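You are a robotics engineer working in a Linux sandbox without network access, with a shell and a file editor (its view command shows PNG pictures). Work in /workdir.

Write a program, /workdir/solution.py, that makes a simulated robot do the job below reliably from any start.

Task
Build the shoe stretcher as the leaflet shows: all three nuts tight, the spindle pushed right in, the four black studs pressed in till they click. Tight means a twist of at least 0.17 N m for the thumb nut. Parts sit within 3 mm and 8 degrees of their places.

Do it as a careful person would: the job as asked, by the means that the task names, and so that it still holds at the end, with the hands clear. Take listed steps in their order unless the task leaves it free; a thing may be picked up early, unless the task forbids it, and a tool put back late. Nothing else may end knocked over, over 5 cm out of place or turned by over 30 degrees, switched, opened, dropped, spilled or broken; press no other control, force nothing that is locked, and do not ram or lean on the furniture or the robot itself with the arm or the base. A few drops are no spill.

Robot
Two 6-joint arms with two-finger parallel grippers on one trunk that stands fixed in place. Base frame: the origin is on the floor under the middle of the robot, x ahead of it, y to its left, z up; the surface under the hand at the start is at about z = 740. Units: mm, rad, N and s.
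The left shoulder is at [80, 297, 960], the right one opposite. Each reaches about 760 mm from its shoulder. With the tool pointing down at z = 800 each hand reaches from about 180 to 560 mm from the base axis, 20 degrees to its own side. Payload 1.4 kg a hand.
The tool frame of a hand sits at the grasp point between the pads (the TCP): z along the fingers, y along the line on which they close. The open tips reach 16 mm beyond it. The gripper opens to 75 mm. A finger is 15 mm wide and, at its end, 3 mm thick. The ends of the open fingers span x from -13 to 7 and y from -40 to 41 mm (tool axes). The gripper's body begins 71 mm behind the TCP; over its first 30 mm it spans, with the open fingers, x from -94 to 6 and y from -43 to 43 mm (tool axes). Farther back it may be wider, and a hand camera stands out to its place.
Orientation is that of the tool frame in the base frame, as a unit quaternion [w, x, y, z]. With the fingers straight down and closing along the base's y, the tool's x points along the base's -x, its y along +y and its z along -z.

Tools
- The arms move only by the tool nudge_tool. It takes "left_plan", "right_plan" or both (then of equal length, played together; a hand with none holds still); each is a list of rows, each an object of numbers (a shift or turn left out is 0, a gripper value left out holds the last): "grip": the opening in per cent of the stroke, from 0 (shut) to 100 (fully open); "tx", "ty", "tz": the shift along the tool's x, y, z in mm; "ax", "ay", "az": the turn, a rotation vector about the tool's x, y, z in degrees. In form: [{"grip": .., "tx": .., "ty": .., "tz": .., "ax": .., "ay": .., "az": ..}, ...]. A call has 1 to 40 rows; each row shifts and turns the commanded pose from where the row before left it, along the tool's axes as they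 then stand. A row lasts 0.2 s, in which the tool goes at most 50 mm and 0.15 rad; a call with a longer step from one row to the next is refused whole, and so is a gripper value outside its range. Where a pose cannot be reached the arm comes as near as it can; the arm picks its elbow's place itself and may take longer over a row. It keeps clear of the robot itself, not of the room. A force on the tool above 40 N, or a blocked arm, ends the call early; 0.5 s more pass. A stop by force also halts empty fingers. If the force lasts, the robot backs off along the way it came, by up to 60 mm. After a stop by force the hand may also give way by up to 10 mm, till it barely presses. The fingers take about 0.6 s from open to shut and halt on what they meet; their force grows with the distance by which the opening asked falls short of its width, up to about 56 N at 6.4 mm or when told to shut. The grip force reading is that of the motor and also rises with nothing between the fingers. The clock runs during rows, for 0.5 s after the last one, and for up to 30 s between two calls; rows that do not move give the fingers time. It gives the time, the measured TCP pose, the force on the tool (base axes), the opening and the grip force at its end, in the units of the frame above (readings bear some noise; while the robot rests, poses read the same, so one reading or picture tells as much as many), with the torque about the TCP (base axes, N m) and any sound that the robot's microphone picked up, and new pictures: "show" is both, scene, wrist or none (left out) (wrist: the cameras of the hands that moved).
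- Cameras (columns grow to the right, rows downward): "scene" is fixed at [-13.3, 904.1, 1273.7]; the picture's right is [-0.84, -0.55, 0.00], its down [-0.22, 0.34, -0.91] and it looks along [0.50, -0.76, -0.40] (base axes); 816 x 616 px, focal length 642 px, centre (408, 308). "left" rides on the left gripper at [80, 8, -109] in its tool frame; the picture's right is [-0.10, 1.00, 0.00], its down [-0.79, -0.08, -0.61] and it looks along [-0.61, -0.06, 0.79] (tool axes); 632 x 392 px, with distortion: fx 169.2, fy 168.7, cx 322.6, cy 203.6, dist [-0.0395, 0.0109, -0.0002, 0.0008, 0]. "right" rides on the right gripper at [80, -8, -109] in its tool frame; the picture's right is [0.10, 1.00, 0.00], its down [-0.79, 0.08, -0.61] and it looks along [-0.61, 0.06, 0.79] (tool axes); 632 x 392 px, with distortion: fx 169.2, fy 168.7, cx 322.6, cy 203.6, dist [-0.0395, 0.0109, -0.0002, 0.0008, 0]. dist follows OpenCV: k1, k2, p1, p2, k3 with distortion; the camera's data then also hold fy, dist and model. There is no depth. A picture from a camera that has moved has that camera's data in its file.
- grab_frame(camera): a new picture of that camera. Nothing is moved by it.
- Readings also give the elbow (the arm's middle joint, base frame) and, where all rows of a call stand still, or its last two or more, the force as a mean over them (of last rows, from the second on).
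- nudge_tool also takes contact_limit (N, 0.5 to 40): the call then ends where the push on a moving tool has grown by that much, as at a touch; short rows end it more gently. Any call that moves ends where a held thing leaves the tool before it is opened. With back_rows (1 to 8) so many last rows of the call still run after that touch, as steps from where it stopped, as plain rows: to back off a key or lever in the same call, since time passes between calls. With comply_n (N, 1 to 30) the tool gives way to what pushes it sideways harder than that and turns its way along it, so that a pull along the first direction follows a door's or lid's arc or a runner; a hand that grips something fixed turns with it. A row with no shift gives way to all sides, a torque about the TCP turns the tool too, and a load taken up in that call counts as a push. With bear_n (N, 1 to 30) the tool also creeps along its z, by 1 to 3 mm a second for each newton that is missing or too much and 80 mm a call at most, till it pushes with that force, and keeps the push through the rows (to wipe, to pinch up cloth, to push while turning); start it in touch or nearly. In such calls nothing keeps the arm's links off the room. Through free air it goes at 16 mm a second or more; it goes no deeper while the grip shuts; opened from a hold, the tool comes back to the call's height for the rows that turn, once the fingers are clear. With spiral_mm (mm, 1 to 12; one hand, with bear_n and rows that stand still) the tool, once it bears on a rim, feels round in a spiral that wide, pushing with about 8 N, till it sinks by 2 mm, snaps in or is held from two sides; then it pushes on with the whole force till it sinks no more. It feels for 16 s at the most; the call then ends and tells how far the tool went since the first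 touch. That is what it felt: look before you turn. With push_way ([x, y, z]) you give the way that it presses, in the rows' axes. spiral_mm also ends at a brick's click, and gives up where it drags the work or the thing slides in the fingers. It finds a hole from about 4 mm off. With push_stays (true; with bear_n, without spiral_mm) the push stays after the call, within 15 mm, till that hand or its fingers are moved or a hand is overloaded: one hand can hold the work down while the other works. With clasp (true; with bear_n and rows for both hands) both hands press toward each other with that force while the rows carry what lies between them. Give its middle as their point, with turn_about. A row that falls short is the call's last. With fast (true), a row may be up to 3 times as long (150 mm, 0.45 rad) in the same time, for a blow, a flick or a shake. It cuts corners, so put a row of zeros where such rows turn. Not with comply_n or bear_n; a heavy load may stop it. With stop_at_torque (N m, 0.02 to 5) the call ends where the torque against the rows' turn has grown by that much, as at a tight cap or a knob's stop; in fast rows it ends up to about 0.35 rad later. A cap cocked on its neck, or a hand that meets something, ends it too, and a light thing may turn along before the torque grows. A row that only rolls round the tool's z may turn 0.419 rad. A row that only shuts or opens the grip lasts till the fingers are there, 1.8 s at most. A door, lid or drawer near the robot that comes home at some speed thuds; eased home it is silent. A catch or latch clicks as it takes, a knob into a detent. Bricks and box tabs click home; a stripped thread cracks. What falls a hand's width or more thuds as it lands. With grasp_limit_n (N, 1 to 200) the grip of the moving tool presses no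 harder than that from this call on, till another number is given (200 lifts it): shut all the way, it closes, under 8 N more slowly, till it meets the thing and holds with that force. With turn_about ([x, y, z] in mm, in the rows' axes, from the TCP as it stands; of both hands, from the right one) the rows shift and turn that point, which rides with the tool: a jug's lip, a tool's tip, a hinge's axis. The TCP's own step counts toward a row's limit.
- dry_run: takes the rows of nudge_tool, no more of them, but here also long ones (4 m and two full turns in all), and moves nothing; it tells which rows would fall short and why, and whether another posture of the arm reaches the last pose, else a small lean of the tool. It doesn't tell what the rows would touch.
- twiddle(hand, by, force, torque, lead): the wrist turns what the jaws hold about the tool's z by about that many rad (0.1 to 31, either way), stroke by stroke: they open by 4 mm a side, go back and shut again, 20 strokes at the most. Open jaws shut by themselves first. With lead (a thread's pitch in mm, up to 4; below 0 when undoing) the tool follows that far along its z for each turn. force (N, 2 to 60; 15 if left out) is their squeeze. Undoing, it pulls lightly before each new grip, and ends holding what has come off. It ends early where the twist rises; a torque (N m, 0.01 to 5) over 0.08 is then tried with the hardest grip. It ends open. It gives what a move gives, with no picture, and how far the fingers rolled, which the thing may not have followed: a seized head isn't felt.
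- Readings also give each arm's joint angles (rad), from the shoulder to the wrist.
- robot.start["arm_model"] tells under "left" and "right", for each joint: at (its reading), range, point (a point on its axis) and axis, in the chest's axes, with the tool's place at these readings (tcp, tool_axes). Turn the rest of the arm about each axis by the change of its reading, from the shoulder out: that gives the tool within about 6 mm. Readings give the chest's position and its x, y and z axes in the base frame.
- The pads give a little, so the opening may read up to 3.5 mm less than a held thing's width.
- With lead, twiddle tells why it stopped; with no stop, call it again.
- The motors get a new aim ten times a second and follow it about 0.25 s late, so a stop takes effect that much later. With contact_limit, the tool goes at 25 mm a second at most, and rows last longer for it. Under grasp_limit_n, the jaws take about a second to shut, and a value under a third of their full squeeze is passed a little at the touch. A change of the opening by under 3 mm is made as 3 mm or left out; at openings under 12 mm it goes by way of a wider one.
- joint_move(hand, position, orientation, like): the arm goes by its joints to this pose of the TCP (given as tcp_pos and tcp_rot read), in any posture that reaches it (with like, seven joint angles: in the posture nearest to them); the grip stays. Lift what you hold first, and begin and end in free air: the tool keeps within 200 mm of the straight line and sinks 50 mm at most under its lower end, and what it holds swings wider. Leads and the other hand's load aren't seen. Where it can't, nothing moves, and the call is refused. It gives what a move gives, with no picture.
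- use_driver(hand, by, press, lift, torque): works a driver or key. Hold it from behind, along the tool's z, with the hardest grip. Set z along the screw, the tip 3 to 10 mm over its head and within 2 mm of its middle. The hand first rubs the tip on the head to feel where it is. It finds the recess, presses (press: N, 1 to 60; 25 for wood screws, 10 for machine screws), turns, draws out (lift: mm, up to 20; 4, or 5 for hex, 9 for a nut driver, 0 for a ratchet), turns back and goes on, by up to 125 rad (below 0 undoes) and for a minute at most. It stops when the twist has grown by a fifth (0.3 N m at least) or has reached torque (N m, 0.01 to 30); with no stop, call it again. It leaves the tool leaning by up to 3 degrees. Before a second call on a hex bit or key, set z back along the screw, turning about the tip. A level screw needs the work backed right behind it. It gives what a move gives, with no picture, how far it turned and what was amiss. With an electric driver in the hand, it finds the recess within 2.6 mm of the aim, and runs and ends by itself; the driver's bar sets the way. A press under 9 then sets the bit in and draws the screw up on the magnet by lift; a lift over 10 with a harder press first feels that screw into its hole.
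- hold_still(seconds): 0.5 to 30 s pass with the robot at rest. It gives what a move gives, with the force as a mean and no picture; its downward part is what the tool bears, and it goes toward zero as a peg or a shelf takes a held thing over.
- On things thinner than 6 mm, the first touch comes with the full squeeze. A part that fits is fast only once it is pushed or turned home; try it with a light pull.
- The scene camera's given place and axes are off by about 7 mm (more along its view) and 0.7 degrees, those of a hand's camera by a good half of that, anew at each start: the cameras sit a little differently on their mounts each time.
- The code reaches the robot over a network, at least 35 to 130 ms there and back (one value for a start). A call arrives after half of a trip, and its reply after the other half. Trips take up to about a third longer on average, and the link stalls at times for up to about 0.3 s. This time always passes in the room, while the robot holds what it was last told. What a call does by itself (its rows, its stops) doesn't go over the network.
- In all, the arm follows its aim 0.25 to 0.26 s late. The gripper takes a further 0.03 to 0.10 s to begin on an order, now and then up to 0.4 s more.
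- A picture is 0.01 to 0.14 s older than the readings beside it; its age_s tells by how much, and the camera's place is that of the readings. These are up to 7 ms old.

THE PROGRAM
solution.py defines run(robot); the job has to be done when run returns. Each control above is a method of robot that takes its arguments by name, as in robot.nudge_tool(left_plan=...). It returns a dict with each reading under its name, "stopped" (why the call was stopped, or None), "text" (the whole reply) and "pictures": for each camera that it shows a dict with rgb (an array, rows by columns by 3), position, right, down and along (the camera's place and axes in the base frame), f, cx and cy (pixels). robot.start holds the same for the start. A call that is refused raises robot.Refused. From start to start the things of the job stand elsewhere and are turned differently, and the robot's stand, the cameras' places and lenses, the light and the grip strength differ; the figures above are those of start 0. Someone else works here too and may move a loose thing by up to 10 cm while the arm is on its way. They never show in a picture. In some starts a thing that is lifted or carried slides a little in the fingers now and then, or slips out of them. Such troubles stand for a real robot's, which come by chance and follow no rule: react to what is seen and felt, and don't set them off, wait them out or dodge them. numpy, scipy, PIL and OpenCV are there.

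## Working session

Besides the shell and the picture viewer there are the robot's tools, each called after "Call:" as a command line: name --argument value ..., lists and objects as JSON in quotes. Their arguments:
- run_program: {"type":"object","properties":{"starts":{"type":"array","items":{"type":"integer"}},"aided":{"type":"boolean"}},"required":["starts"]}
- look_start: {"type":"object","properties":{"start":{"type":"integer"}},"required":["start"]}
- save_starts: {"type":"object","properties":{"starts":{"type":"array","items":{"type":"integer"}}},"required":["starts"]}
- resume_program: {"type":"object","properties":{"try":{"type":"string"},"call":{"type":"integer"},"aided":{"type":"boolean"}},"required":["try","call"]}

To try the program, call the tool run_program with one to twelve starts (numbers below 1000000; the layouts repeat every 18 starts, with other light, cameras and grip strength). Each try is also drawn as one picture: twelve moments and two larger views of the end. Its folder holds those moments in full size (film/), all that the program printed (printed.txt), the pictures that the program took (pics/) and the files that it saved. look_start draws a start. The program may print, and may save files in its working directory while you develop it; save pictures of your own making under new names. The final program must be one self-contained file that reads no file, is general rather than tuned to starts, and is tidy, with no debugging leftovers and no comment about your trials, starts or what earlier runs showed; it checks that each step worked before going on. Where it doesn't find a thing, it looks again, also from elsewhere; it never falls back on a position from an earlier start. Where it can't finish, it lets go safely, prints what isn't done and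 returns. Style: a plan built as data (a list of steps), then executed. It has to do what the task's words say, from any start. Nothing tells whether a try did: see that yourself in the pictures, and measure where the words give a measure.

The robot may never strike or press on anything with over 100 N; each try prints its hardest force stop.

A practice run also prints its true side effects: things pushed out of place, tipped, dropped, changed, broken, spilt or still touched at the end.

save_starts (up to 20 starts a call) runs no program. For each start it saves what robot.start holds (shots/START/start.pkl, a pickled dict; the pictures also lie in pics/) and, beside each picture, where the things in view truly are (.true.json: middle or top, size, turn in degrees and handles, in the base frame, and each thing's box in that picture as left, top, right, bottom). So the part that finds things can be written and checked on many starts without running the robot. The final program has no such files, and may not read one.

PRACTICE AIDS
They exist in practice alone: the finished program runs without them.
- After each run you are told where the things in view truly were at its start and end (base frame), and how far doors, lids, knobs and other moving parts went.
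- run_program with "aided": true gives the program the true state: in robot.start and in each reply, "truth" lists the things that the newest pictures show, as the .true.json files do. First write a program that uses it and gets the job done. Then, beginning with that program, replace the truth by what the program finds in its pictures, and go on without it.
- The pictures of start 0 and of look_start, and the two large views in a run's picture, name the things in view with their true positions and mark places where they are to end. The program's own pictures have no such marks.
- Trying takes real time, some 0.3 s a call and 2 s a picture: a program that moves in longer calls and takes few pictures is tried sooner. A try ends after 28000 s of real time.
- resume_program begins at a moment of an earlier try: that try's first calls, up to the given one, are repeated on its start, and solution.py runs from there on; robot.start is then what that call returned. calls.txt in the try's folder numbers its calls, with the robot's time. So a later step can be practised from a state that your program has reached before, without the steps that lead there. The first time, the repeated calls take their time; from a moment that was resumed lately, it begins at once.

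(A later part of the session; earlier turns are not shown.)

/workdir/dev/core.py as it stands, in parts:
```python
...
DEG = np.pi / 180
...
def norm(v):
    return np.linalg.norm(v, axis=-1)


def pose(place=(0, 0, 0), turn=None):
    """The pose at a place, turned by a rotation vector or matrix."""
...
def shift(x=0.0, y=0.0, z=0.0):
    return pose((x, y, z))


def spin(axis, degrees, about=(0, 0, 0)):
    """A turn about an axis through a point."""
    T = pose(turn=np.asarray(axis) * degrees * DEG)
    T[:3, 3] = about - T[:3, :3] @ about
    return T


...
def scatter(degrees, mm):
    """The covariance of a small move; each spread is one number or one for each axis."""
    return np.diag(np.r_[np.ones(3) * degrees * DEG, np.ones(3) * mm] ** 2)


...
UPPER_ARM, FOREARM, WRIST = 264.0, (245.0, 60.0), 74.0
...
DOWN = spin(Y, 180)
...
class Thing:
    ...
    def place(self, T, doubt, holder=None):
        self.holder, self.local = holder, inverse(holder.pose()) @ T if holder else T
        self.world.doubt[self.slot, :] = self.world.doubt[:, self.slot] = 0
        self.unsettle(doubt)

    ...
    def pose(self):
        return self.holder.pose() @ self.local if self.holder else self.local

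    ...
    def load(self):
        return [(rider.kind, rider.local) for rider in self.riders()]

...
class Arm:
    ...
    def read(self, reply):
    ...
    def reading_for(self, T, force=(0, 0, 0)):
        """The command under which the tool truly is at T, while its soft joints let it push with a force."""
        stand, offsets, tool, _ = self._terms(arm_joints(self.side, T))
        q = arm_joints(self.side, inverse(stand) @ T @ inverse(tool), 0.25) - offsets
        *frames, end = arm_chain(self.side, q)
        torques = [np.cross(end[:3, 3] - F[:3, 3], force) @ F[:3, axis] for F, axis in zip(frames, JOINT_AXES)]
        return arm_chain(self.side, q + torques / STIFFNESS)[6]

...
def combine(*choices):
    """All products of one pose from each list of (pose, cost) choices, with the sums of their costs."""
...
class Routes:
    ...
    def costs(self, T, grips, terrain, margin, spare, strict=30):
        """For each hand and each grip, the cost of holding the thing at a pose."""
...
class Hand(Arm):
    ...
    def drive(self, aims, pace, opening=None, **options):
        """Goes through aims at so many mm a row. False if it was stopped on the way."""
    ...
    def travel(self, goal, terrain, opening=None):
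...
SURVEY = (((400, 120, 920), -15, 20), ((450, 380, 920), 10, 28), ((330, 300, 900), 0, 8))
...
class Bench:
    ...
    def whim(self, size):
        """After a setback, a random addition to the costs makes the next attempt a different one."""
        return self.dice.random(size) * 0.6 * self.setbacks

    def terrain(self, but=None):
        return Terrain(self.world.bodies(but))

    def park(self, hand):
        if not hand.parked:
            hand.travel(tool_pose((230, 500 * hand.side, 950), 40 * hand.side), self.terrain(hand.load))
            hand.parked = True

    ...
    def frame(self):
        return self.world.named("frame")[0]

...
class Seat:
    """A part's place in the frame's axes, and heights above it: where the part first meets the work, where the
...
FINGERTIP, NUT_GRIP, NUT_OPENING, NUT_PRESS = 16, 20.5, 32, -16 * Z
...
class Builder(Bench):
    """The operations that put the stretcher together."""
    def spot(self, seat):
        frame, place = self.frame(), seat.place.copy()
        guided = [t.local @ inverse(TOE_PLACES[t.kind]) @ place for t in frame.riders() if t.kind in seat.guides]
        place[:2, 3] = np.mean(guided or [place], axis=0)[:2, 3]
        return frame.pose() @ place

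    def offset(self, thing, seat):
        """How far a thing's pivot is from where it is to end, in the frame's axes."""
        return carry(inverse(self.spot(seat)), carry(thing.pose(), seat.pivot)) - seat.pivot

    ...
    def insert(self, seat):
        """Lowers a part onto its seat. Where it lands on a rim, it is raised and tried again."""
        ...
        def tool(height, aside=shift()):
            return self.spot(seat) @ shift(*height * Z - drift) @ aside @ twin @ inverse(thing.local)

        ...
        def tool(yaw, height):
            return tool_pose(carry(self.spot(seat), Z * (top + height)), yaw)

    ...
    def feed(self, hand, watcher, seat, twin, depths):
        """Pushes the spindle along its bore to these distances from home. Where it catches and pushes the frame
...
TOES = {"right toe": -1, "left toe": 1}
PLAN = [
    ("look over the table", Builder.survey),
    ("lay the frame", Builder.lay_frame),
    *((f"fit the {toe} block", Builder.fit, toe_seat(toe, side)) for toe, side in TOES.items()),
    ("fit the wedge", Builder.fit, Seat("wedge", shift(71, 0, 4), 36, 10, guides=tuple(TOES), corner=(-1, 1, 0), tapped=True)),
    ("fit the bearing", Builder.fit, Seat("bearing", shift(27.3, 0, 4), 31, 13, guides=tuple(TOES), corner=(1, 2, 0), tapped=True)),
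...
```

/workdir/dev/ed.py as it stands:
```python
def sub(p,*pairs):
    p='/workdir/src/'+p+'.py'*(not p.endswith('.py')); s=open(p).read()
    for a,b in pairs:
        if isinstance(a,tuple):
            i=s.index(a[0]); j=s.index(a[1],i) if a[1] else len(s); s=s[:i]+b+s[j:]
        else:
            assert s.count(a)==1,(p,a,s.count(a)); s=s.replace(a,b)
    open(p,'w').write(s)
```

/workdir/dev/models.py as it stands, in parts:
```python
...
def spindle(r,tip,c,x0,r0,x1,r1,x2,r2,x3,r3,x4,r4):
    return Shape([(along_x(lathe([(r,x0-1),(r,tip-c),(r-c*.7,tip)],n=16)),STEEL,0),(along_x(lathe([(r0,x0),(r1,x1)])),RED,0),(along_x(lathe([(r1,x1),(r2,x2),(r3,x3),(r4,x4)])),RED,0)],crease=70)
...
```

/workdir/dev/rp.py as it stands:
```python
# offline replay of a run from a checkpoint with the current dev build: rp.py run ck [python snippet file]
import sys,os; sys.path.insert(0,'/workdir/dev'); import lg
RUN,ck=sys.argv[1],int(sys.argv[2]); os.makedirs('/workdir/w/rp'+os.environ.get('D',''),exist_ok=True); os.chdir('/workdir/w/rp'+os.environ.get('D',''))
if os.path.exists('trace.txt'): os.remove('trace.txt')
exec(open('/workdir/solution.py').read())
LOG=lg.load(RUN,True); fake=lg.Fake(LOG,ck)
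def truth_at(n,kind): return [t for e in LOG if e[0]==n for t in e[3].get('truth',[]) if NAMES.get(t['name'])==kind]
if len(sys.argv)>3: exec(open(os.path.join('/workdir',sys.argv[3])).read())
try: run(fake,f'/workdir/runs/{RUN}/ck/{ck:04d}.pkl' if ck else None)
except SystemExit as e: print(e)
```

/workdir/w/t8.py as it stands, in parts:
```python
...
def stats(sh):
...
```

```bash
cd /workdir; cat src/p7_hand.py src/p0_head.py
```

```text
# ---------------------------------------------------------------- moving

ELBOW = 3


class Hand(Arm):
    """Moves one arm. Goals are true poses; the aim is the commanded pose, in the arm's own reckoning."""

    def __init__(self, world, name, robot):
        super().__init__(world, name)
        self.robot, self.load, self.fits, self.parked, self.creep, self.steady = robot, None, False, False, 0, True
        self.take_in(robot.start)
        self.read(robot.start)
        self.aim = self.reading
        self.find_mount(robot.start["pictures"][name])

    def take_in(self, reply):
        self.text, self.stopped = reply.get("text") or "", reply.get("stopped")
        self.joints = reply[f"{self.name}_joint angles"]

    def call(self, control, aim, **options):
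        """Uses a control of the robot to get to an aim. False if the move was stopped or fell short."""
        try:
            reply = getattr(self.robot, control)(**options)
        except self.robot.Refused as refusal:
            raise Trouble(f"the robot refused a move: {refusal}") from None
        elbow = self.joints[ELBOW]
        self.take_in(reply)
        for arm in self.world.arms:
            arm.read(reply)
        self.steady = self.joints[ELBOW] > 0.9 or abs(self.joints[ELBOW] - elbow) < 0.1
        for sound in re.findall(r"\b(snap|click|pop)", "".join(re.findall("heard.*", self.text))):
            self.world.clicked = sound != "pop"
        done = not self.stopped and "out of reach" not in self.text
        self.aim, self.creep = (aim, self.creep + 1) if done else (self.reading, np.inf)
        if self.load and ("left the tool" in self.text or self.opening < 1.5):
            raise Trouble(f"the {self.drop().kind} slipped out")
        if not done and control == "nudge_tool" and not self.stopped:
            self.reset_aim()
        return done

    def drop(self):
        """Notes that the hand no longer has its load."""
        thing, self.load = self.load, None
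        self.world.lose(thing)
        return thing

    def reset_aim(self):
        """The command creeps from call to call and is only roughly known after a stop; a joint move sets it anew."""
        if self.creep > 4:
            with contextlib.suppress(Trouble):
                self.call("joint_move", self.aim, hand=self.name, position=self.aim[:3, 3].tolist(), like=list(self.joints),
                          orientation=np.roll(Rotation.from_matrix(self.aim[:3, :3]).as_quat(), 1).tolist())
                self.creep = 0

    def rows(self, aims, pace, degrees_a_row):
        """Rows that lead through the aims, each with the aim at which it ends. A stretched arm is moved slowly."""
        here = self.aim
        for aim in aims:
            mm, degrees = gap_between(here, aim)
            qa, qb = (arm_joints(self.side, T, 0.2) for T in (here, aim))
            swing = max(np.abs(qb - qa)[:3].max() / (0.02 + pace / 350),
                        abs(np.log((qb[2] - STRAIGHT_ELBOW) / (qa[2] - STRAIGHT_ELBOW))) / 0.13)
            count, start = max(1, int(np.ceil(max(mm / pace, degrees / degrees_a_row, swing) - 1e-6))), here
            for k in range(1, count + 1):
                there = blend(start, aim, k / count)
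                move = move_of(inverse(here) @ there) / np.repeat([DEG, 1], 3)
                yield dict(zip(("ax", "ay", "az", "tx", "ty", "tz"), move.round(4).tolist())), there
                here = there

    def drive(self, aims, pace, opening=None, **options):
        """Goes through aims at so many mm a row. False if it was stopped on the way."""
        steps = list(self.rows(aims, pace, 24 if options.get("fast") else min(8.4, pace / 2)))
        if opening is not None:
            steps[0][0]["grip"] = float(np.clip(opening / 0.75, 0, 100))
        for first in range(0, len(steps), 40):
            part = steps[first:first + 40]
            if not self.call("nudge_tool", part[-1][1], **{f"{self.name}_plan": [row for row, _ in part]}, **options):
                return False
        return True

    def go(self, goals, pace, opening=None, force=(0, 0, 0), **options):
        return self.drive([self.reading_for(T, force) for T in goals], pace, opening, **options)

    def ease(self, goal, pace):
        """Goes on down to a goal, allowing for how far the tool now trails its command sideways."""
        lag = np.clip(self.aim[:3, 3] - self.reading[:3, 3], -2, 2) * (0.8, 0.8, 0)
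        return self.drive([shift(*lag) @ self.reading_for(goal)], pace)

    def rise(self, mm, pace=14):
        self.drive([shift(z=mm) @ self.aim], pace)

    def grip(self, opening, **options):
        self.drive([self.aim], 1, opening, **options)

    def sweep(self, A, B):
        """Poses from A to B along which the joints turn evenly and the height changes evenly."""
        qa, qb = arm_joints(self.side, A), arm_joints(self.side, B)
        count = int(max(np.abs(qb - qa).max() / 0.068, gap_between(A, B)[0] / 18)) + 1
        path = np.array([arm_chain(self.side, q)[6] for q in np.linspace(qa, qb, count + 1)])
        path[:, 2, 3] = np.linspace(A[2, 3], B[2, 3], count + 1)
        path[0], path[-1] = A, B
        return path

    def drawn_in(self, T):
        """The tool upright and near the shoulder, on the same bearing and with the same roll."""
        q = arm_joints(self.side, T)
        place = arm_base(self.side) + (360 * np.cos(q[0]), 360 * np.sin(q[0]), -110)
        return tool_pose(place, (q[0] + np.clip(q[5], -1.6, 1.6)) / DEG)

    def path_to(self, goal, terrain, opening, roundabout):
        """A path that keeps the hand and its load above the terrain, and above low things that it does not show."""
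        here, paths = self.pose(), []
        margin, floor = (13, 32) if self.load else (24, 48)
        points = [finger_probes(opening), finger_probes(self.opening), BODY_PROBES]
        points += [carry(self.load.local, self.load.shape.laden(self.load.load()).probes)] if self.load else []
        points = np.vstack(points)
        for stations in ([here, self.drawn_in(here), self.drawn_in(goal), goal], [here, goal])[:2 - roundabout]:
            path = np.vstack([self.sweep(A, B) for A, B in zip(stations, stations[1:])])
            needed = np.maximum(terrain.depth(2, path, points) + margin + 30 * bool(self.world.lost), 0)
            apart = np.abs(np.arange(len(path))[:, None] - np.arange(len(path)))
            low = TABLE + floor - carry_each(path, points)[..., 2].min(1)
            needed = np.maximum(needed, low * (np.minimum(apart[0], apart[-1]) > 2))
            lifts = (needed - 8 * np.maximum(apart - 2, 0)).max(1).clip(0)
            path[:, 2, 3] += lifts
            q = arm_joints(self.side, path)
            beyond = np.maximum(JOINT_LOW - q, q - JOINT_HIGH).clip(0).max()
            path = [path[0]] * (1 + (lifts[0] > 8)) + [*path[2:-1:2]] + [path[-1]] * (1 + (lifts[-1] > 8)) + [goal]
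            paths.append((len(path) + lifts.max() / 5 + 500 * beyond, path))
        return min(paths, key=lambda entry: entry[0])[1]

    def travel(self, goal, terrain, opening=None):
        self.parked = False
        for attempt in range(3):
            self.reset_aim()
            path = self.path_to(goal, terrain, self.opening if opening is None else opening, attempt > 0)
            if self.go(path, 45, opening) or gap_between(self.pose(), goal)[0] < 12:
                return
        raise Trouble(f"the {self.name} hand did not get to its goal")

    def snapshot(self):
        """A picture from the hand's camera. A stretched arm is first given time to come to rest."""
        if not self.steady:
            self.call("hold_still", self.aim, seconds=float(np.clip(5 * (1 - self.joints[ELBOW]), 0.5, 2.5)))
        return self.world.view(self, self.robot.grab_frame(camera=self.name)["pictures"][self.name])

    def look(self, *wanted):
        """Updates the things near the camera; tells for each wanted one whether it is about where it should be."""
        world, view = self.world, self.snapshot()
        near = [(norm(t.middle() - view.pose[:3, 3]), t) for t in world.things
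                if t.kind in LOOKS and not t.holder and t not in wanted and view.inside(view.project(t.middle()))]
        for distance, thing in sorted(near, key=lambda entry: entry[0] / np.sqrt(entry[1].shape.radius))[:4]:
            if distance < 400:
                world.track(self, view, thing, ())
        for thing in wanted:
            thing.unsettle(thing.play(0.3, 0.5))
        self.view = view
        return [world.track(self, view, thing) for thing in wanted]
"""Builds the shoe stretcher.

The wrist cameras find the parts by fitting outline models to their pictures. The same fits
calibrate the arms and show how a part lies in the fingers. PLAN, at the end of the file, lists
the steps of the leaflet; each step is carried out, checked and, if need be, repeated.
Units are mm and rad; a pose is a 4x4 matrix.
"""
import contextlib
import copy
import itertools
import re
from dataclasses import dataclass
from functools import cached_property

import cv2
import numpy as np
from scipy.interpolate import PchipInterpolator
from scipy.spatial import ConvexHull, HalfspaceIntersection
from scipy.spatial.transform import Rotation

TABLE = 740.0
DEG = np.pi / 180
X, Y, Z = np.eye(3)


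class Trouble(Exception):
    """A step did not go as intended and has to be begun again."""


# ---------------------------------------------------------------- poses

def unit(v):
    v = np.asarray(v, float)
    return v / np.maximum(np.linalg.norm(v, axis=-1, keepdims=True), 1e-12)


def norm(v):
    return np.linalg.norm(v, axis=-1)


def pose(place=(0, 0, 0), turn=None):
    """The pose at a place, turned by a rotation vector or matrix."""
    T = np.eye(4)
    T[:3, 3] = place
    if turn is not None:
        turn = np.asarray(turn, float)
        T[:3, :3] = turn if turn.ndim == 2 else cv2.Rodrigues(turn)[0]
    return T


def shift(x=0.0, y=0.0, z=0.0):
    return pose((x, y, z))


def spin(axis, degrees, about=(0, 0, 0)):
    """A turn about an axis through a point."""
    T = pose(turn=np.asarray(axis) * degrees * DEG)
    T[:3, 3] = about - T[:3, :3] @ about
    return T


def flat(x, y, yaw=0.0, z=TABLE):
    return pose((x, y, z), Z * yaw * DEG)


def inverse(T):
    return pose(-T[:3, :3].T @ T[:3, 3], T[:3, :3].T)


def carry(T, points):
    return np.asarray(points, float) @ T[:3, :3].T + T[:3, 3]


def turn_of(T):
    return Rotation.from_matrix(T[:3, :3]).as_rotvec()


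def yaw_of(T):
    return np.arctan2(T[1, 0], T[0, 0]) / DEG


def gap_between(A, B):
    """Distance in mm and angle in degrees between two poses."""
    return norm(A[:3, 3] - B[:3, 3]), norm(turn_of(inverse(A) @ B)) / DEG


def blend(A, B, share):
    T = A @ pose(turn=turn_of(inverse(A) @ B) * share)
    T[:3, 3] = A[:3, 3] + (B[:3, 3] - A[:3, 3]) * share
    return T


def nudge(move):
    """The pose of a small move, given as (turn, shift)."""
    return pose(move[3:], move[:3])


def move_of(T):
    return np.r_[turn_of(T), T[:3, 3]]


def scatter(degrees, mm):
    """The covariance of a small move; each spread is one number or one for each axis."""
    return np.diag(np.r_[np.ones(3) * degrees * DEG, np.ones(3) * mm] ** 2)


def twist_map(T):
    """Maps a small (turn, shift) in the axes of T to one about the base origin."""
    M = np.kron(np.eye(2), T[:3, :3])
    M[3:, :3] = np.cross(T[:3, 3], T[:3, :3].T).T
    return M
```

```bash
cd /workdir; cat src/p1_shapes.py src/p2_arm.py src/p5_site.py src/build.py; python -m pyflakes --version; python -m pylint --version
```

```text
# ---------------------------------------------------------------- shapes

BLUE, WOOD, BRASS, BLACK, RED, WHITE, STEEL, BARE, HOLE = range(9)


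def thin(points, mm):
    return points[np.unique((points / mm).round(), axis=0, return_index=True)[1]]


def prism(corners, low, high):
    return [(x, y, z) for x, y in corners for z in (low, high)]


def box(x0, x1, y0, y1, low, high):
    return prism(itertools.product((x0, x1), (y0, y1)), low, high)


def lathe(profile, x=0.0, y=0.0, sides=24):
    """A round body from (radius, height) pairs."""
    angles = np.arange(sides) * 2 * np.pi / sides
    grow = np.cos(np.pi / sides) ** -0.5
    return [(x + r * grow * np.cos(a), y + r * grow * np.sin(a), z) for r, z in profile for a in angles]


def lathe_x(profile, sides=24):
    return np.array(lathe(profile, sides=sides))[:, [2, 0, 1]]


def rounded(corners, radii, steps=6):
    corners, out = np.array(corners, float), []
    for i, (p, r) in enumerate(zip(corners, radii)):
        a, b = unit(corners[i - 1] - p), unit(corners[(i + 1) % len(corners)] - p)
        half = np.arccos(a @ b) / 2
        centre = p + unit(a + b) * r / np.sin(half)
        u, v = p + a * r / np.tan(half) - centre, p + b * r / np.tan(half) - centre
        out += [centre + unit(u * (1 - t) + v * t) * r for t in np.linspace(0, 1, steps)]
    return out


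class Shape:
    """A union of convex solids with round marks on it, and sample points along its edges."""

    def __init__(self, solids, marks=(), step=1.5, crease=40, axis=None, twofold=False):
        self.axis, self.twofold = axis, twofold
        self.planes, self.corners, self.colours, rows = [], [], [], []
        for k, (points, colour) in enumerate(solids):
            hull = ConvexHull(np.array(points, float))
            self.planes.append(np.unique(hull.equations.round(5), axis=0))
            self.corners.append(hull.points[hull.vertices])
            self.colours.append(colour)
            rows += [(*row, colour, k) for row in self._edges(hull, step, crease)]
        rows = np.array(rows)
        outside = np.ones(len(rows), bool)
        for (k, planes), normal in itertools.product(enumerate(self.planes), (rows[:, 6:9], rows[:, 9:12])):
            probe = rows[:, :3] + 0.15 * normal
            outside &= (rows[:, -1] == k) | ((probe @ planes[:, :3].T + planes[:, 3]).max(1) > 0.05)
        self._take(np.array([*rows[outside], *((*row, HOLE, -1) for mark in marks for row in self._mark(*mark))]))

    def _take(self, rows):
        self.rows = rows
        self.points, self.tangents, self.face_a, self.face_b = np.split(rows[:, :12], 4, axis=1)
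        self.lengths, self.sharp, self.colour = rows[:, 12], rows[:, 13] > 0, rows[:, 14].astype(int)
        self.vertices = np.vstack(self.corners)
        self.middle = (self.vertices.min(0) + self.vertices.max(0)) / 2
        self.radius = norm(self.vertices - self.middle).max()
        self.balls = [(c.mean(0), norm(c - c.mean(0)).max()) for c in self.corners]
        self.probes = thin(self.points, 4)

    @staticmethod
    def _edges(hull, step, crease):
        normals = hull.equations[:, :3]
        for f, (triangle, neighbours) in enumerate(zip(hull.simplices, hull.neighbors)):
            for j, g in enumerate(neighbours):
                bend = normals[f] @ normals[g]
                if g > f and bend < 1 - 1e-7:
                    a, b = hull.points[triangle[j - 2]], hull.points[triangle[j - 1]]
                    length = norm(b - a)
                    count = max(1, round(length / step))
                    for t in (np.arange(count) + 0.5) / count:
                        yield (*(a + t * (b - a)), *((b - a) / length), *normals[f], *normals[g],
                               length / count, bend < np.cos(crease * DEG))

    @staticmethod
    def _mark(centre, normal, radius):
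        u = unit(np.cross(normal, (0.3, 0.5, 0.1)))
        count = round(2 * np.pi * radius)
        for a in np.arange(count) * 2 * np.pi / count:
            out = np.cos(a) * u + np.sin(a) * np.cross(normal, u)
            yield (*(centre + radius * out), *np.cross(normal, out), *normal, *out, 1.0, False)

    def laden(self, load):
        """This shape joined with others, given as (kind, pose) pairs."""
        if not load:
            return self
        whole, rows = copy.copy(self), [self.rows]
        for kind, T in load:
            part = SHAPES[kind]
            whole.planes = whole.planes + [planes @ inverse(T) for planes in part.planes]
            whole.corners = whole.corners + [carry(T, corners) for corners in part.corners]
            whole.colours = whole.colours + part.colours
            rows.append(np.c_[carry(T, part.points), part.rows[:, 3:12] @ np.kron(np.eye(3), T[:3, :3].T),
                              part.rows[:, 12:]])
        whole._take(np.vstack(rows))
        return whole

    def hides(self, eye, points):
        """Which points lie behind this shape, seen from the eye."""
        far = norm(points - eye)
        rays, hidden = (points - eye) / far[:, None], np.zeros(len(points), bool)
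        for planes, (centre, radius) in zip(self.planes, self.balls):
            along = rays @ (centre - eye)
            near = (centre - eye) @ (centre - eye) - along ** 2 < radius ** 2
            i = np.flatnonzero(near & (along - radius < far) & ~hidden)
            if len(i):
                slope = rays[i] @ planes[:, :3].T
                slope[np.abs(slope) < 1e-9] = 1e-9
                hit = -(planes[:, :3] @ eye + planes[:, 3] + 0.05) / slope
                enter, leave = np.where(slope < 0, hit, -1e9).max(1), np.where(slope > 0, hit, 1e9).min(1)
                hidden[i] = (enter < leave) & (enter < far[i] - 0.8) & (leave > 0)
        return hidden

    def visible(self, eye):
        """The edge points seen from the eye, and which of them are on the silhouette."""
        to_eye = unit(eye - self.points)
        a, b = (to_eye * self.face_a).sum(1), (to_eye * self.face_b).sum(1)
        mark = self.colour == HOLE
        rim = (a * b < 0) & ~mark
        i = np.flatnonzero(rim | (self.sharp & (a > 0) & (b > 0)) | (mark & (a > 0.25)))
        i = i[~self.hides(eye, self.points[i])]
        return i, rim[i]

    def body_centre(self, colour):
        corners = np.vstack([corners for corners, c in zip(self.corners, self.colours) if c == colour])
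        return (corners.min(0) + corners.max(0)) / 2

    def twins(self):
        """The turns that leave it as it is."""
        if self.axis is not None:
            return [spin(self.axis, angle) for angle in range(0, 360, 15)]
        return [spin(Z, angle) for angle in ((0, 180) if self.twofold else (0,))]

    def alike(self, A, B):
        """Of the poses that look the same as A, the nearest to B."""
        if self.axis is not None:
            *vector, scalar = Rotation.from_matrix(A[:3, :3].T @ B[:3, :3]).as_quat()
            return A @ spin(self.axis, 2 * np.arctan2(self.axis @ vector, scalar) / DEG)
        return min((A @ twin for twin in self.twins()), key=lambda T: gap_between(T, B)[1])

    def lying(self, up):
        """Its pose on a level surface, with its middle over the origin and this direction of its own upward."""
        T = pose(turn=Rotation.align_vectors([Z], [unit(up)])[0].as_matrix())
        return shift(*-carry(T, self.middle)[:2], -carry(T, self.vertices)[:, 2].min()) @ T


def frame_shape():
    plate = rounded([(9.9, -30.9), (107.7, -23.9), (107.7, 23.9), (9.9, 30.9)], [6] * 4)
    pins = [(27, 24, 2.9, 50.6), (27, -24, 2.9, 50.6), (-90, 13.5, 2.9, 49.8), (-90, -13.5, 2.45, 14.9),
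            (98, 16, 2.45, 8.9), (98, -16, 2.45, 8.9)]
    solids = [(box(-107.9, -73.1, -23.9, 23.9, 0, 3.5), BLUE), (box(-74, 11, -8.95, 8.95, 0, 3.5), BLUE),
              (prism(plate, 0, 3.5), BLUE)]
    return Shape(solids + [(lathe([(r, 2.5), (r, h - 0.6), (r - 0.6, h)], x, y, 16), STEEL) for x, y, r, h in pins])


TOE_HOLE = (-53.0, 2.0, 30.8)
TOE_SOCKETS = ((-8.0, 3.1, 34.9), (32.0, -5.9, 30.3))


def toe_shape(side):
    stations = (-66, -40, -10, 20, 40, 52, 60, 66)
    width = PchipInterpolator(stations, (30.2, 36.4, 39.6, 40.8, 35.3, 29.2, 21.7, 10.1))
    height = PchipInterpolator(stations, (34.9, 37.0, 35.1, 31.1, 27.6, 23.1, 17.9, 8.6))
    points, inner = [], -20.9
    for x in (-66, -53, -40, -25, -10, 5, 20, 30, 40, 46, 52, 56, 60, 63, 66):
        w, h = width(x), height(x)
        points += [(x, inner, 0), (x, inner + 0.935 * w, 0)]
        points += [(x, inner + w * np.cos(a) ** 0.49, h * (0.07 + 0.93 * np.sin(a) ** 0.49))
                   for a in np.linspace(0, np.pi / 2, 9)]
    planes = np.unique(ConvexHull(points).equations.round(7), axis=0)
    solids = []
    for x0, x1, y0, top in ((-67, -37.3, -11.5, 30.8), (-41.4, -37.3, -17, 30.8), (-38.3, -22.8, -17, 50),
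                            (-23.8, 6.5, -9.5, 50), (5.5, 70, inner, 50)):
        cuts = [[-1, 0, 0, x0], [1, 0, 0, -x1], [0, -1, 0, y0], [0, 0, 1, -top]]
        piece = HalfspaceIntersection(np.vstack([planes, cuts]), np.array([(x0 + x1) / 2, y0 + 2, 5.0]))
        solids.append((piece.intersections * [1, side, 1], WOOD))
    solids += [(lathe([(5.5, z - 6), (5.5, z)], x, side * y), BRASS) for x, y, z in TOE_SOCKETS]
    marks = [((x, side * y, z), Z, r) for (x, y, z), r in zip((TOE_HOLE, *TOE_SOCKETS), (3.35, 2.8, 2.8))]
    return Shape(solids, marks, crease=55)


def heel_shape():
    def section(e):
        corners = [(-17.4 + e, -24.6 + e), (17.8 - e, -24.6 + e), (17.8 - e, 24.6 - e), (-17.4 + e, 24.6 - e)]
        return rounded(corners, [8.2 - e, 3 - e / 2, 3 - e / 2, 17.4 - e], 7)

    marks = [((2.1, 13.5, 33.2), Z, 3.3), ((-17.4, 0, 14.2), -X, 4.1), ((17.8, 0, 14.2), X, 4.1)]
    return Shape([(prism(section(0), 0, 31.7) + prism(section(1.5), 0, 33.2), WOOD)], marks, crease=50)


def finger_shape(side):
    def section(z, back, inner, outer):
        return [(7, 0, z), (7, side * outer, z), (back, side * inner, z), (back, side * max(outer * 0.7, inner + 0.5), z)]

    tip = section(14.5, -6.7, 0, 2.3) + [(x, side * y, 16) for x in (5.4, -4.7) for y in (0, 1.6)]
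    middle = section(-11.6, -26.3, 0, 7)
    root = section(-44.5, -63.9, 5.3, 20.7) + section(-58, -63.9, 7.5, 26)
    return Shape([(tip + middle, BLACK), (middle + root, BLACK)], crease=179)


SHAPES = {
    "frame": frame_shape(),
    "left toe": toe_shape(1),
    "right toe": toe_shape(-1),
    "heel": heel_shape(),
    "wedge": Shape([(prism([(x, s * y) for x, y in ((-13.4, 11.8), (2, 11.8), (13.1, 5.9)) for s in (1, -1)],
                           0, 39.2), BLACK)], [((-13.4, 0, 14), -X, 4.5)]),
    "bearing": Shape([(box(-10.8, 10.8, -9.8, 9.8, 0, 29.6), BRASS)],
                     [((10.8 * s, 0, 14.3), s * X, 4.5) for s in (1, -1)], twofold=True),
    "link": Shape([(box(-11.8, 11.8, -31.9, 31.9, 0, 3.6), STEEL)],
                  [((0, 24 * s, 3.6), Z, 3.55) for s in (1, -1)], twofold=True),
    "nut": Shape([(lathe([(10.3, 4.3), (11.3, 5.3), (11.3, 12.6), (10.3, 13.6)], sides=32), BRASS),
                  (lathe([(7.2, 0), (7.2, 5.3)]), BRASS)],
                 [((0, 0, 13.6), Z, 3.1), ((0, 0, 0), -Z, 3.1)], crease=50, axis=Z),
    "stud": Shape([(lathe([(7.8, 6), (7.8, 15), (6.3, 18.5), (4.1, 19.7)]), BLACK),
                   (lathe([(2.4, 0), (2.4, 7)], sides=12), BLACK)], crease=60, axis=Z),
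    "spindle": Shape([(lathe_x([(3.85, -65), (3.85, 117.7), (2.1, 120.2)], 16), STEEL),
                      (lathe_x([(8.3, -64), (8.7, -74)]), RED),
                      (lathe_x([(8.7, -74), (12.35, -95), (12.1, -112), (10.8, -116), (7, -119.7)]), RED)],
                     crease=70, axis=X),
    "board": Shape([(box(-119.9, 119.9, -64.8, 64.8, 0, 7.2), WOOD)], step=3),
    "rack": Shape([(box(-75, 75, -19.85, 19.85, 0, 13.3), WOOD)], step=3, twofold=True),
    "leaflet": Shape([([(x, y + back, z) for x in (-210, 210) for y, z in ((0, 0), (135, 265)) for back in (0, 60)],
                       WHITE)], step=8),
}
FINGERS = {side: finger_shape(side) for side in (1, -1)}
PALM = Shape([(box(-94, 12, -45, 45, -101, -70), BLACK), (box(-90, 12, -68, 68, -80, -58), BLACK),
              (lathe([(32, -100), (32, -260)], -44, 0, 8), BLACK)], step=10)
CAMERA = Shape([([(x, y, z) for x, z in ((94, -98), (66, -119), (82, -141), (110, -119)) for y in (-26, 26)], BLACK),
                (box(-12, 70, -14, 14, -142, -120), BLACK)], step=10)
SIX_WAYS = (Z, X, -X, Y, -Y, -Z)


@dataclass
class Look:
    """A thing's colour, and which of its directions may point up: in a steady rest, the usual one first, or aslant."""
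    colour: int
    rests: tuple = (Z,)
    slants: tuple = ()


def toe_look(side):
    rolls = [(-0.1 * np.sin(roll) ** 3, -side * np.cos(roll), -np.sin(roll)) for roll in np.arange(0, 91, 18) * DEG]
    return Look(WOOD, (Z, X), ((0.09, side, 0), *rolls))


LOOKS = {
    "board": Look(WOOD),
    "frame": Look(BLUE),
    "rack": Look(WOOD),
    "left toe": toe_look(1),
    "right toe": toe_look(-1),
    "heel": Look(WOOD, SIX_WAYS),
    "wedge": Look(BLACK, SIX_WAYS[:2] + SIX_WAYS[3:], (-X, (-0.47, 0.88, 0), (-0.47, -0.88, 0))),
    "bearing": Look(BRASS, (Z, X, Y)),
    "nut": Look(BRASS, (Z, -Z, X), ((0.79, 0, 0.61),)),
    "stud": Look(BLACK, (X,), ((0.75, 0, 0.66), (0.55, 0, -0.84), -Z)),
    "spindle": Look(RED, ((-0.04, 0, 1),)),
    "link": Look(STEEL),
}
COUNTS = {**dict.fromkeys(LOOKS, 1), "nut": 3, "stud": 4}
HOLDERS = {
    "frame": [],
    "board": [("link", flat(70.1, -16.8, 90, 18)), ("spindle", shift(-9, 44.4, 24))],
    "rack": [("stud", shift(x, 0, 8)) for x in (-54, -18, 18, 54)],
}


# ---------------------------------------------------------------- arm geometry

SIDES = {"left": 1, "right": -1}
JOINT_LOW = np.array([-2.58, -1.53, 0.42, -1.53, -1.53, -2.05])
JOINT_HIGH = np.array([2.58, 2.05, 3.05, 1.53, 1.53, 2.05])
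UPPER_ARM, FOREARM, WRIST = 264.0, (245.0, 60.0), 74.0
STRAIGHT_ELBOW = np.arctan2(FOREARM[1], FOREARM[0])
FLANGE = np.array([-44.0, 0.0, -166.3])
JOINT_AXES, STIFFNESS = (2, 1, 1, 1, 0, 2), np.array([85e3, 85e3, 85e3, 10e3, 10e3, 10e3])
DOWN = spin(Y, 180)


def arm_base(side):
    return np.array([60.0, 300.0 * side, 960.0])


def arm_chain(side, q):
    """The frames of the six joints, then that of the tool."""
    links = ((arm_base(side), Z * q[0]), (X * 20, Y * q[1]), (Z * UPPER_ARM, Y * (q[2] - np.pi / 2)),
             ((FOREARM[0], 0, FOREARM[1]), Y * (q[3] - np.pi / 2)), (-Z * WRIST, X * q[4]), ((0, 0, 0), Z * q[5]),
             (FLANGE, Y * np.pi))
    return list(itertools.accumulate((pose(*link) for link in links), np.matmul))


def arm_joints(side, T, least_bend=0.0):
    """The joint angles for one tool pose or a stack of them; beyond reach the elbow reads below its limit."""
    M = T[..., :3, :3] @ DOWN[:3, :3]
    wrist = T[..., :3, 3] - M @ FLANGE - arm_base(side)
    yaw = np.arctan2(wrist[..., 1], wrist[..., 0])
    c, s = np.cos(yaw)[..., None], np.sin(yaw)[..., None]
    out, across = c * M[..., 0, :] + s * M[..., 1, :], c * M[..., 1, :] - s * M[..., 0, :]
    pitch = np.arctan2(out[..., 2], M[..., 2, 2])
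    r = np.hypot(wrist[..., 0], wrist[..., 1]) - 20 + WRIST * np.sin(pitch)
    z = wrist[..., 2] + WRIST * np.cos(pitch)
    forearm = np.hypot(*FOREARM)
    bend = np.arccos(np.clip((r * r + z * z - UPPER_ARM ** 2 - forearm ** 2) / (2 * UPPER_ARM * forearm), -1, np.cos(least_bend)))
    shoulder = np.arctan2(r, z) - np.arctan2(forearm * np.sin(bend), UPPER_ARM + forearm * np.cos(bend))
    elbow = bend + STRAIGHT_ELBOW
    return np.stack([yaw, shoulder, elbow, pitch - shoulder - elbow + np.pi,
                     np.arcsin(np.clip(-across[..., 2], -1, 1)), np.arctan2(across[..., 0], across[..., 1])], -1)


def tool_pose(place, yaw=0.0, tilt=0.0, lean=0.0):
    """Fingers down with the camera behind them as seen along the yaw, then tilted forward and leant aside."""
    return pose(place, Z * yaw * DEG) @ spin(Y, -tilt) @ spin(X, lean) @ DOWN


# ---------------------------------------------------------------- the table as a map

CELL, MAP_CORNER, MAP_SIZE = 2.5, np.array([-150.0, -850.0]), np.array([520, 680])
MAP_POINTS = np.moveaxis(np.indices(MAP_SIZE), 0, 2) * CELL + MAP_CORNER
PLATFORM_EDGE, PLATFORM_TOP = 172, 878


def lookup(chart, points):
    cells = np.clip(np.rint((points[..., :2] - MAP_CORNER) / CELL).astype(int), 0, MAP_SIZE - 1)
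    return chart[cells[..., 0], cells[..., 1]]


def widen(chart, mm):
    size = 2 * round(mm / CELL) + 1
    return cv2.dilate(chart, cv2.getStructuringElement(cv2.MORPH_ELLIPSE, (size, size)))


def room_in(mask):
    """For each cell of a mask, the distance to its border."""
    return cv2.distanceTransform(mask.astype(np.uint8), cv2.DIST_L2, 5) * CELL


def relief(bodies):
    """The height of whatever is uppermost in each cell: the table, the robot's stand or one of the bodies."""
    chart = np.where(MAP_POINTS[..., 0] < PLATFORM_EDGE, PLATFORM_TOP, TABLE).astype(np.float32)
    for shape, T in bodies:
        for corners, planes in zip(shape.corners, shape.planes):
            cells = (carry(T, corners)[:, :2] - MAP_CORNER) / CELL
            window = tuple(slice(max(int(a), 0), max(int(b) + 2, 0)) for a, b in zip(cells.min(0), cells.max(0)))
            a, b, c, d = (planes @ inverse(T)).T
            depth = -(MAP_POINTS[window] @ [a, b] + d) + 0.4 * CELL * np.hypot(a, b)
            top = np.where(c > 0, depth / np.maximum(c, 1e-6), np.inf).min(2)
            bottom = np.where(c <= 0, depth / np.minimum(c, -1e-6), -np.inf).max(2)
            chart[window] = np.maximum(chart[window], np.where(top > bottom, top, TABLE))
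    return chart


def chart_colour(views, colour):
    """For each cell of the table's plane, the most that any of the views shows of a colour there."""
    points = np.dstack([MAP_POINTS, np.full(MAP_SIZE, TABLE)])
    return np.max([view.chart(view.colours[..., colour].copy(), points) for view in views], axis=0)


def table_room(bare):
    """How far each cell lies inside the edges of the table."""
    mask = cv2.morphologyEx((bare > 0.6).astype(np.uint8), cv2.MORPH_OPEN, np.ones((13, 13)))
    outline = max(cv2.findContours(mask, cv2.RETR_EXTERNAL, cv2.CHAIN_APPROX_SIMPLE)[0], key=cv2.contourArea)
    return room_in(paint([cv2.convexHull(outline)], MAP_SIZE[::-1]))


def leaflet_pose(bare, white):
    """The leaflet's lower edge is where a white strip of its width rises from bare table."""
    along, ends = np.arange(-200, 201, 20), (-240, -225, 225, 240)
    sheet = np.array([(x, y, 0) for x in along for y in (8, 16, 24)])
    around = np.array([(x, y, 0) for x in along for y in (-8, -16)] + [(x, y, 0) for x in ends for y in (4, 12, 20)] * 2)
    places, contrast, best = MAP_POINTS[260:460:2, 200:480:2].reshape(-1, 1, 2), white - bare, (-1, None)
    for yaw in range(-124, -54, 4):
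        inner, outer = (lookup(contrast, places + carry(spin(Z, yaw), points)[:, :2]) for points in (sheet, around))
        score = inner.mean(1) - np.minimum(outer, 0).mean(1) - 2 * np.maximum(outer, 0).mean(1)
        if score.max() > best[0]:
            best = (score.max(), flat(*places[score.argmax(), 0], yaw))
    return best[1] if best[0] > 0.8 else None
import sys,glob
parts=''.join(open(f).read() for f in sorted(glob.glob('/workdir/src/p[0-9]*.py')))
open('/workdir/dev/core.py','w').write(parts)
if len(sys.argv)>1:
    extra=''.join('\n\n'+open(f'/workdir/src/{a}.py').read() for a in sys.argv[1:] if a!='final')
    open('/workdir/solution.py','w').write(parts+extra)
python3.13: No module named pyflakes
python3.13: No module named pylint
```

```bash
cd /workdir; export OMP_NUM_THREADS=1 OPENBLAS_NUM_THREADS=1; python - <<'E'
import sys; sys.path.insert(0,'dev'); import lg, numpy as np
L=lg.load('030_start54'); last=None
for e in L[:14]+L[-8:]:
    if 'left_tcp_pos' in e[3]: last=e[3]
    if e[1]=='grab_frame':
        p=np.array(last[e[2]['camera']+'_tcp_pos']); print(e[0],e[2],p,[(t['name'][:9],int(np.linalg.norm(p+(-80,0,109)-np.array(t['centre'])))) for t in e[3].get('truth',[]) if t['name'] in('pressure stud','thumb nut')],len(e[3].get('truth',[])))
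E
python - <<'E'
import ast,re
s=open('/workdir/dev/core.py').read(); t=ast.parse(s)
names=set()
for n in ast.walk(t):
    if isinstance(n,(ast.FunctionDef,ast.ClassDef)): names.add(n.name)
    if isinstance(n,ast.Name) and isinstance(n.ctx,ast.Store): names.add(n.id)
    if isinstance(n,ast.Attribute) and isinstance(n.ctx,ast.Store): names.add(n.attr)
print([n for n in names if len(re.findall(r'\b'+n+r'\b',s))<2])
for f in ast.walk(t):
    if isinstance(f,ast.FunctionDef):
        st={n.id for n in ast.walk(f) if isinstance(n,ast.Name) and isinstance(n.ctx,ast.Store)}|{a.arg for a in f.args.args}
        ld={n.id for n in ast.walk(f) if isinstance(n,ast.Name) and isinstance(n.ctx,ast.Load)}
        if st-ld-{'_','self'}: print(f.name,st-ld-{'_','self'})
print([(i+1,len(l)) for i,l in enumerate(s.split('\n')) if len(l)>125]); print(len(s.split('\n')))
print(re.findall(r'tool_pose\([^\n]*',s))
E
```

```text
3 {'camera': 'left'} [399.2 122.1 921.2] [('pressure ', 346), ('pressure ', 369), ('pressure ', 394), ('pressure ', 421), ('thumb nut', 401), ('thumb nut', 359), ('thumb nut', 546)] 16
5 {'camera': 'left'} [451.1 378.7 914.5] [('pressure ', 540), ('pressure ', 572), ('pressure ', 604), ('pressure ', 636), ('thumb nut', 592), ('thumb nut', 532), ('thumb nut', 757)] 16
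7 {'camera': 'left'} [325.2 299.3 897. ] [('pressure ', 470), ('pressure ', 501), ('pressure ', 532), ('pressure ', 563), ('thumb nut', 542), ('thumb nut', 487), ('thumb nut', 708)] 16
10 {'camera': 'right'} [ 396.1 -117.7  911.3] [('pressure ', 264), ('pressure ', 263), ('pressure ', 266), ('pressure ', 275), ('thumb nut', 294), ('thumb nut', 295), ('thumb nut', 375)] 16
12 {'camera': 'right'} [ 440.4 -385.5  913.9] [('pressure ', 396), ('pressure ', 371), ('pressure ', 346), ('pressure ', 325), ('thumb nut', 372), ('thumb nut', 420), ('thumb nut', 307)] 16
['run']
[(425, 130), (810, 129), (1305, 128), (1385, 126), (1422, 126), (2246, 126), (2324, 126), (2330, 128), (2356, 127), (2357, 132)]
2391
['tool_pose(place, yaw=0.0, tilt=0.0, lean=0.0):', 'tool_pose(thing.middle(), hand.bearing(thing.middle()) + turn, tilt)', 'tool_pose(stop[:3, 3], yaw, tilt)', 'tool_pose(place, (q[0] + np.clip(q[5], -1.6, 1.6)) / DEG)', 'tool_pose((230, 500 * hand.side, 950), 40 * hand.side), self.terrain(hand.load))', 'tool_pose((x, y * hand.side, z), yaw * hand.side, tilt))', 'tool_pose((*spot[:2], TABLE + 15), hand.bearing(spot) + turn, tilt) @ shift(-30, 0, -far)', 'tool_pose(carry(self.spot(seat), Z * (top + height)), yaw)', 'tool_pose(centre + Z * z, yaw) for yaw in yaws for z in (-15, 30)]))', 'tool_pose(centre, yaw), NUT_PRESS) for yaw in yaws])).min()', 'tool_pose(carry(self.spot(seat), Z * (height + NUT_GRIP - lower)), yaw)']
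```

```bash
cd /workdir; for n in 425 810 1305 1385 1422 2246 2324 2330 2356 2357; do sed -n ${n}p dev/core.py; done; cat > w/e1.py <<'E'
from ed import sub
sub('p2_arm',
 ('''    bend = np.arccos(np.clip((r * r + z * z - UPPER_ARM ** 2 - forearm ** 2) / (2 * UPPER_ARM * forearm), -1, np.cos(least_bend)))
''','''    stretch = (r * r + z * z - UPPER_ARM ** 2 - forearm ** 2) / (2 * UPPER_ARM * forearm)
    bend = np.arccos(np.clip(stretch, -1, np.cos(least_bend)))
'''),
 ('''def tool_pose(place, yaw=0.0, tilt=0.0, lean=0.0):
    """Fingers down with the camera behind them as seen along the yaw, then tilted forward and leant aside."""
    return pose(place, Z * yaw * DEG) @ spin(Y, -tilt) @ spin(X, lean) @ DOWN
''','''def tool_pose(place, yaw=0.0, tilt=0.0):
    """Fingers down with the camera behind them as seen along the yaw, then tilted forward."""
    return pose(place, Z * yaw * DEG) @ spin(Y, -tilt) @ DOWN
'''))
sub('p3_see',
 ('''        if stats[k, cv2.CC_STAT_AREA] >= 12''','''        if stats[k, cv2.CC_STAT_AREA] >= 12'''))
sub('p8_job',
 ('''SURVEY = (((400, 120, 920), -15, 20), ((450, 380, 920), 10, 28), ((330, 300, 900), 0, 8))
''','''SURVEY = (((400, 120, 920), -15, 20), ((450, 380, 920), 10, 28), ((330, 300, 900), 0, 8))
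ASIDE, AT_REST = ((230, 500, 950), 40, 0), ((300, 270, 1000), -20, 0)
'''),
 ('''    def park(self, hand):
        if not hand.parked:
            hand.travel(tool_pose((230, 500 * hand.side, 950), 40 * hand.side), self.terrain(hand.load))
''','''    def park(self, hand, station=ASIDE):
        if not hand.parked:
            hand.travel(hand.station(*station), self.terrain(hand.load))
'''),
 ('''        return [(hand, tool_pose((x, y * hand.side, z), yaw * hand.side, tilt))
                for hand in self.hands for (x, y, z), yaw, tilt in SURVEY]
''','''        return [(hand, hand.station(*station)) for hand in self.hands for station in SURVEY]
'''),
 ('''        for action in (self.recover, self.put_away, *(lambda hand=hand: self.park(hand) for hand in self.hands)):
            try:
                action()
            except Trouble as trouble:
''','''        for action in (self.recover, self.put_away, *(partial(self.park, hand, AT_REST) for hand in self.hands)):
            try:
                action()
            except Exception as trouble:
'''),
 ('''        back, gaps = np.linalg.inv(sites), {}
''','''        back = np.linalg.inv(sites)
'''),
 ('''gap = gaps[thing] = outside''','''gap = outside'''))
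sub('p4_world',
 ('''    def joints_for(self, tools):''','''    def station(self, place, yaw, tilt):
        """A tool pose given for the left arm, mirrored for the right one."""
        return tool_pose(np.multiply(place, (1, self.side, 1)), yaw * self.side, tilt)

    def joints_for(self, tools):'''))
sub('p0_head',('import cached_property','import cached_property, partial'))
sub('p9_build',('except (Trouble, ArithmeticError, LookupError, ValueError) as trouble:','except Exception as trouble:'))
E
cd dev; PYTHONPATH=. python ../w/e1.py; cd ../src; python build.py; grep -n "class Thing" -B3 ../dev/core.py | head; grep -n "park" hook.py lab.py
```

```text
    bend = np.arccos(np.clip((r * r + z * z - UPPER_ARM ** 2 - forearm ** 2) / (2 * UPPER_ARM * forearm), -1, np.cos(least_bend)))
            return scatter(degrees, sideways * mm / 2) + np.pad(np.outer(down, down), (3, 0)) * (1 - sideways ** 2) * mm ** 2 / 4
        tools, costs = combine(at, [(spin(Z, yaw), (yaw / 25) ** 2)], facing, tilts, [(spin(X, lean), (lean / 15) ** 2)], *rest)
                costs[np.array(spares) > spare] += np.where(np.isinf(self.costs(T, grips, self.terrain, 0, spare)), np.inf, 0)
                options.append((cost + abs(share - 0.5) - pull / 60 + self.job.whim(1)[0], len(options), hand, path[[0, -1]]))
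                hand.drive([hand.aim] + [hand.reading_for(tool(yaw, -1)) for yaw in yaws[-2::-1]], 60, NUT_OPENING, fast=True)
        if self.feed(hand, watcher, seat, np.eye(4), [depth for depth in (-46, -4) if depth > self.offset(spindle, seat)[0]]):
        spindle.place(self.spot(seat) @ shift(min(self.offset(spindle, seat)[0], 0)), scatter(0.5, (2, 0.5, 0.5)), self.frame())
    ("fit the wedge", Builder.fit, Seat("wedge", shift(71, 0, 4), 36, 10, guides=tuple(TOES), corner=(-1, 1, 0), tapped=True)),
    ("fit the bearing", Builder.fit, Seat("bearing", shift(27.3, 0, 4), 31, 13, guides=tuple(TOES), corner=(1, 2, 0), tapped=True)),
768-    return M @ scatter((0.02, 0.02, degrees), (mm, mm, 0.03)) @ M.T
769-
770-
771:class Thing:
```

```bash
cd /workdir; export OMP_NUM_THREADS=1 OPENBLAS_NUM_THREADS=1; cat > w/e1.py <<'E'
from ed import sub
sub('p4_world',
 ('''            return scatter(degrees, sideways * mm / 2) + np.pad(np.outer(down, down), (3, 0)) * (1 - sideways ** 2) * mm ** 2 / 4
''','''            sag = np.pad(np.outer(down, down), (3, 0)) * (1 - sideways ** 2) * mm ** 2 / 4
            return scatter(degrees, sideways * mm / 2) + sag
'''))
sub('p6_plan',
 ('''        tools, costs = combine(at, [(spin(Z, yaw), (yaw / 25) ** 2)], facing, tilts, [(spin(X, lean), (lean / 15) ** 2)], *rest)
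''','''        tools, costs = combine(at, turned, facing, tilts, leant, *rest)
'''),
 ('''    tilts = [(spin(Y, tilt), 0) for tilt in range(-180, 180, 10)]
''','''    tilts = [(spin(Y, tilt), 0) for tilt in range(-180, 180, 10)]
    turned, leant = [(spin(Z, yaw), (yaw / 25) ** 2)], [(spin(X, lean), (lean / 15) ** 2)]
'''),
 ('''                costs[np.array(spares) > spare] += np.where(np.isinf(self.costs(T, grips, self.terrain, 0, spare)), np.inf, 0)
''','''                blocked = np.isinf(self.costs(T, grips, self.terrain, 0, spare))
                costs[np.array(spares) > spare] += np.where(blocked, np.inf, 0)
'''),
 ('''                options.append((cost + abs(share - 0.5) - pull / 60 + self.job.whim(1)[0], len(options), hand, path[[0, -1]]))
''','''                cost += abs(share - 0.5) - pull / 60 + self.job.whim(1)[0]
                options.append((cost, len(options), hand, path[[0, -1]]))
'''))
sub('p9_build',
 ('''                hand.drive([hand.aim] + [hand.reading_for(tool(yaw, -1)) for yaw in yaws[-2::-1]], 60, NUT_OPENING, fast=True)
''','''                way_back = [hand.reading_for(tool(yaw, -1)) for yaw in yaws[-2::-1]]
                hand.drive([hand.aim, *way_back], 60, NUT_OPENING, fast=True)
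'''),
 ('''        if self.feed(hand, watcher, seat, np.eye(4), [depth for depth in (-46, -4) if depth > self.offset(spindle, seat)[0]]):
''','''        depths = [depth for depth in (-46, -4) if depth > self.offset(spindle, seat)[0]]
        if self.feed(hand, watcher, seat, np.eye(4), depths):
'''),
 ('''        spindle.place(self.spot(seat) @ shift(min(self.offset(spindle, seat)[0], 0)), scatter(0.5, (2, 0.5, 0.5)), self.frame())
''','''        depth = min(self.offset(spindle, seat)[0], 0)
        spindle.place(self.spot(seat) @ shift(depth), scatter(0.5, (2, 0.5, 0.5)), self.frame())
'''),
 ('''    ("fit the wedge", Builder.fit, Seat("wedge", shift(71, 0, 4), 36, 10, guides=tuple(TOES), corner=(-1, 1, 0), tapped=True)),
    ("fit the bearing", Builder.fit, Seat("bearing", shift(27.3, 0, 4), 31, 13, guides=tuple(TOES), corner=(1, 2, 0), tapped=True)),
''','''    ("fit the wedge", Builder.fit, pocket_seat("wedge", 71, 36, 10, (-1, 1, 0))),
    ("fit the bearing", Builder.fit, pocket_seat("bearing", 27.3, 31, 13, (1, 2, 0))),
'''),
 ('''def nut_seat(x, y, z):''','''def pocket_seat(kind, x, entry, release, corner):
    return Seat(kind, shift(x, 0, 4), entry, release, guides=tuple(TOES), corner=corner, tapped=True)


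def nut_seat(x, y, z):'''),
 ('''TOES = {"right toe": -1, "left toe": 1}
PLAN''','''PLAN'''),
 ('''def toe_seat(kind, side):''','''TOES = {"right toe": -1, "left toe": 1}


def toe_seat(kind, side):'''))
E
cd dev; PYTHONPATH=. python ../w/e1.py; cd ../src; python build.py lab hook; cd ..; cat dev/lg.py; (ulimit -v 3500000; time timeout 500 python dev/rp.py 030_start55 0 | tail -5)
```

```text
import pickle,cv2,numpy as np
def load(run,pics=False):
    out=[]
    with open(f'/workdir/runs/{run}/log.pk','rb') as f:
        while True:
            try: e=pickle.load(f)
            except EOFError: break
            if pics:
                for p in (e[3].get('pictures') or {}).values(): p['rgb']=cv2.imdecode(p['rgb'],-1)
            out.append(e)
    return out
class Fake:
    """replays logged replies in order, from after call n"""
    class Refused(Exception): pass
    def __init__(s,log,n=0):
        s.log=[e for e in log if e[0]>n]; s.replay=True; s.start=[e for e in log if e[0]<=n and 't' in e[3]][-1][3]
    def __getattr__(s,name):
        def f(**k):
            if not s.log: raise SystemExit('log ended')
            e=s.log.pop(0)
            if e[1]!=name: raise SystemExit(f'log diverges at {e[0]}: {e[1]} vs {name}')
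            if 'refused' in e[3]: raise s.Refused(e[3]['refused'])
            return e[3]
        return f
ALL DONE
t 1111.1 calls 639 cpu 98
rss 877 wall 97
real	1m38.289s
user	1m32.573s
sys	0m5.595s
```

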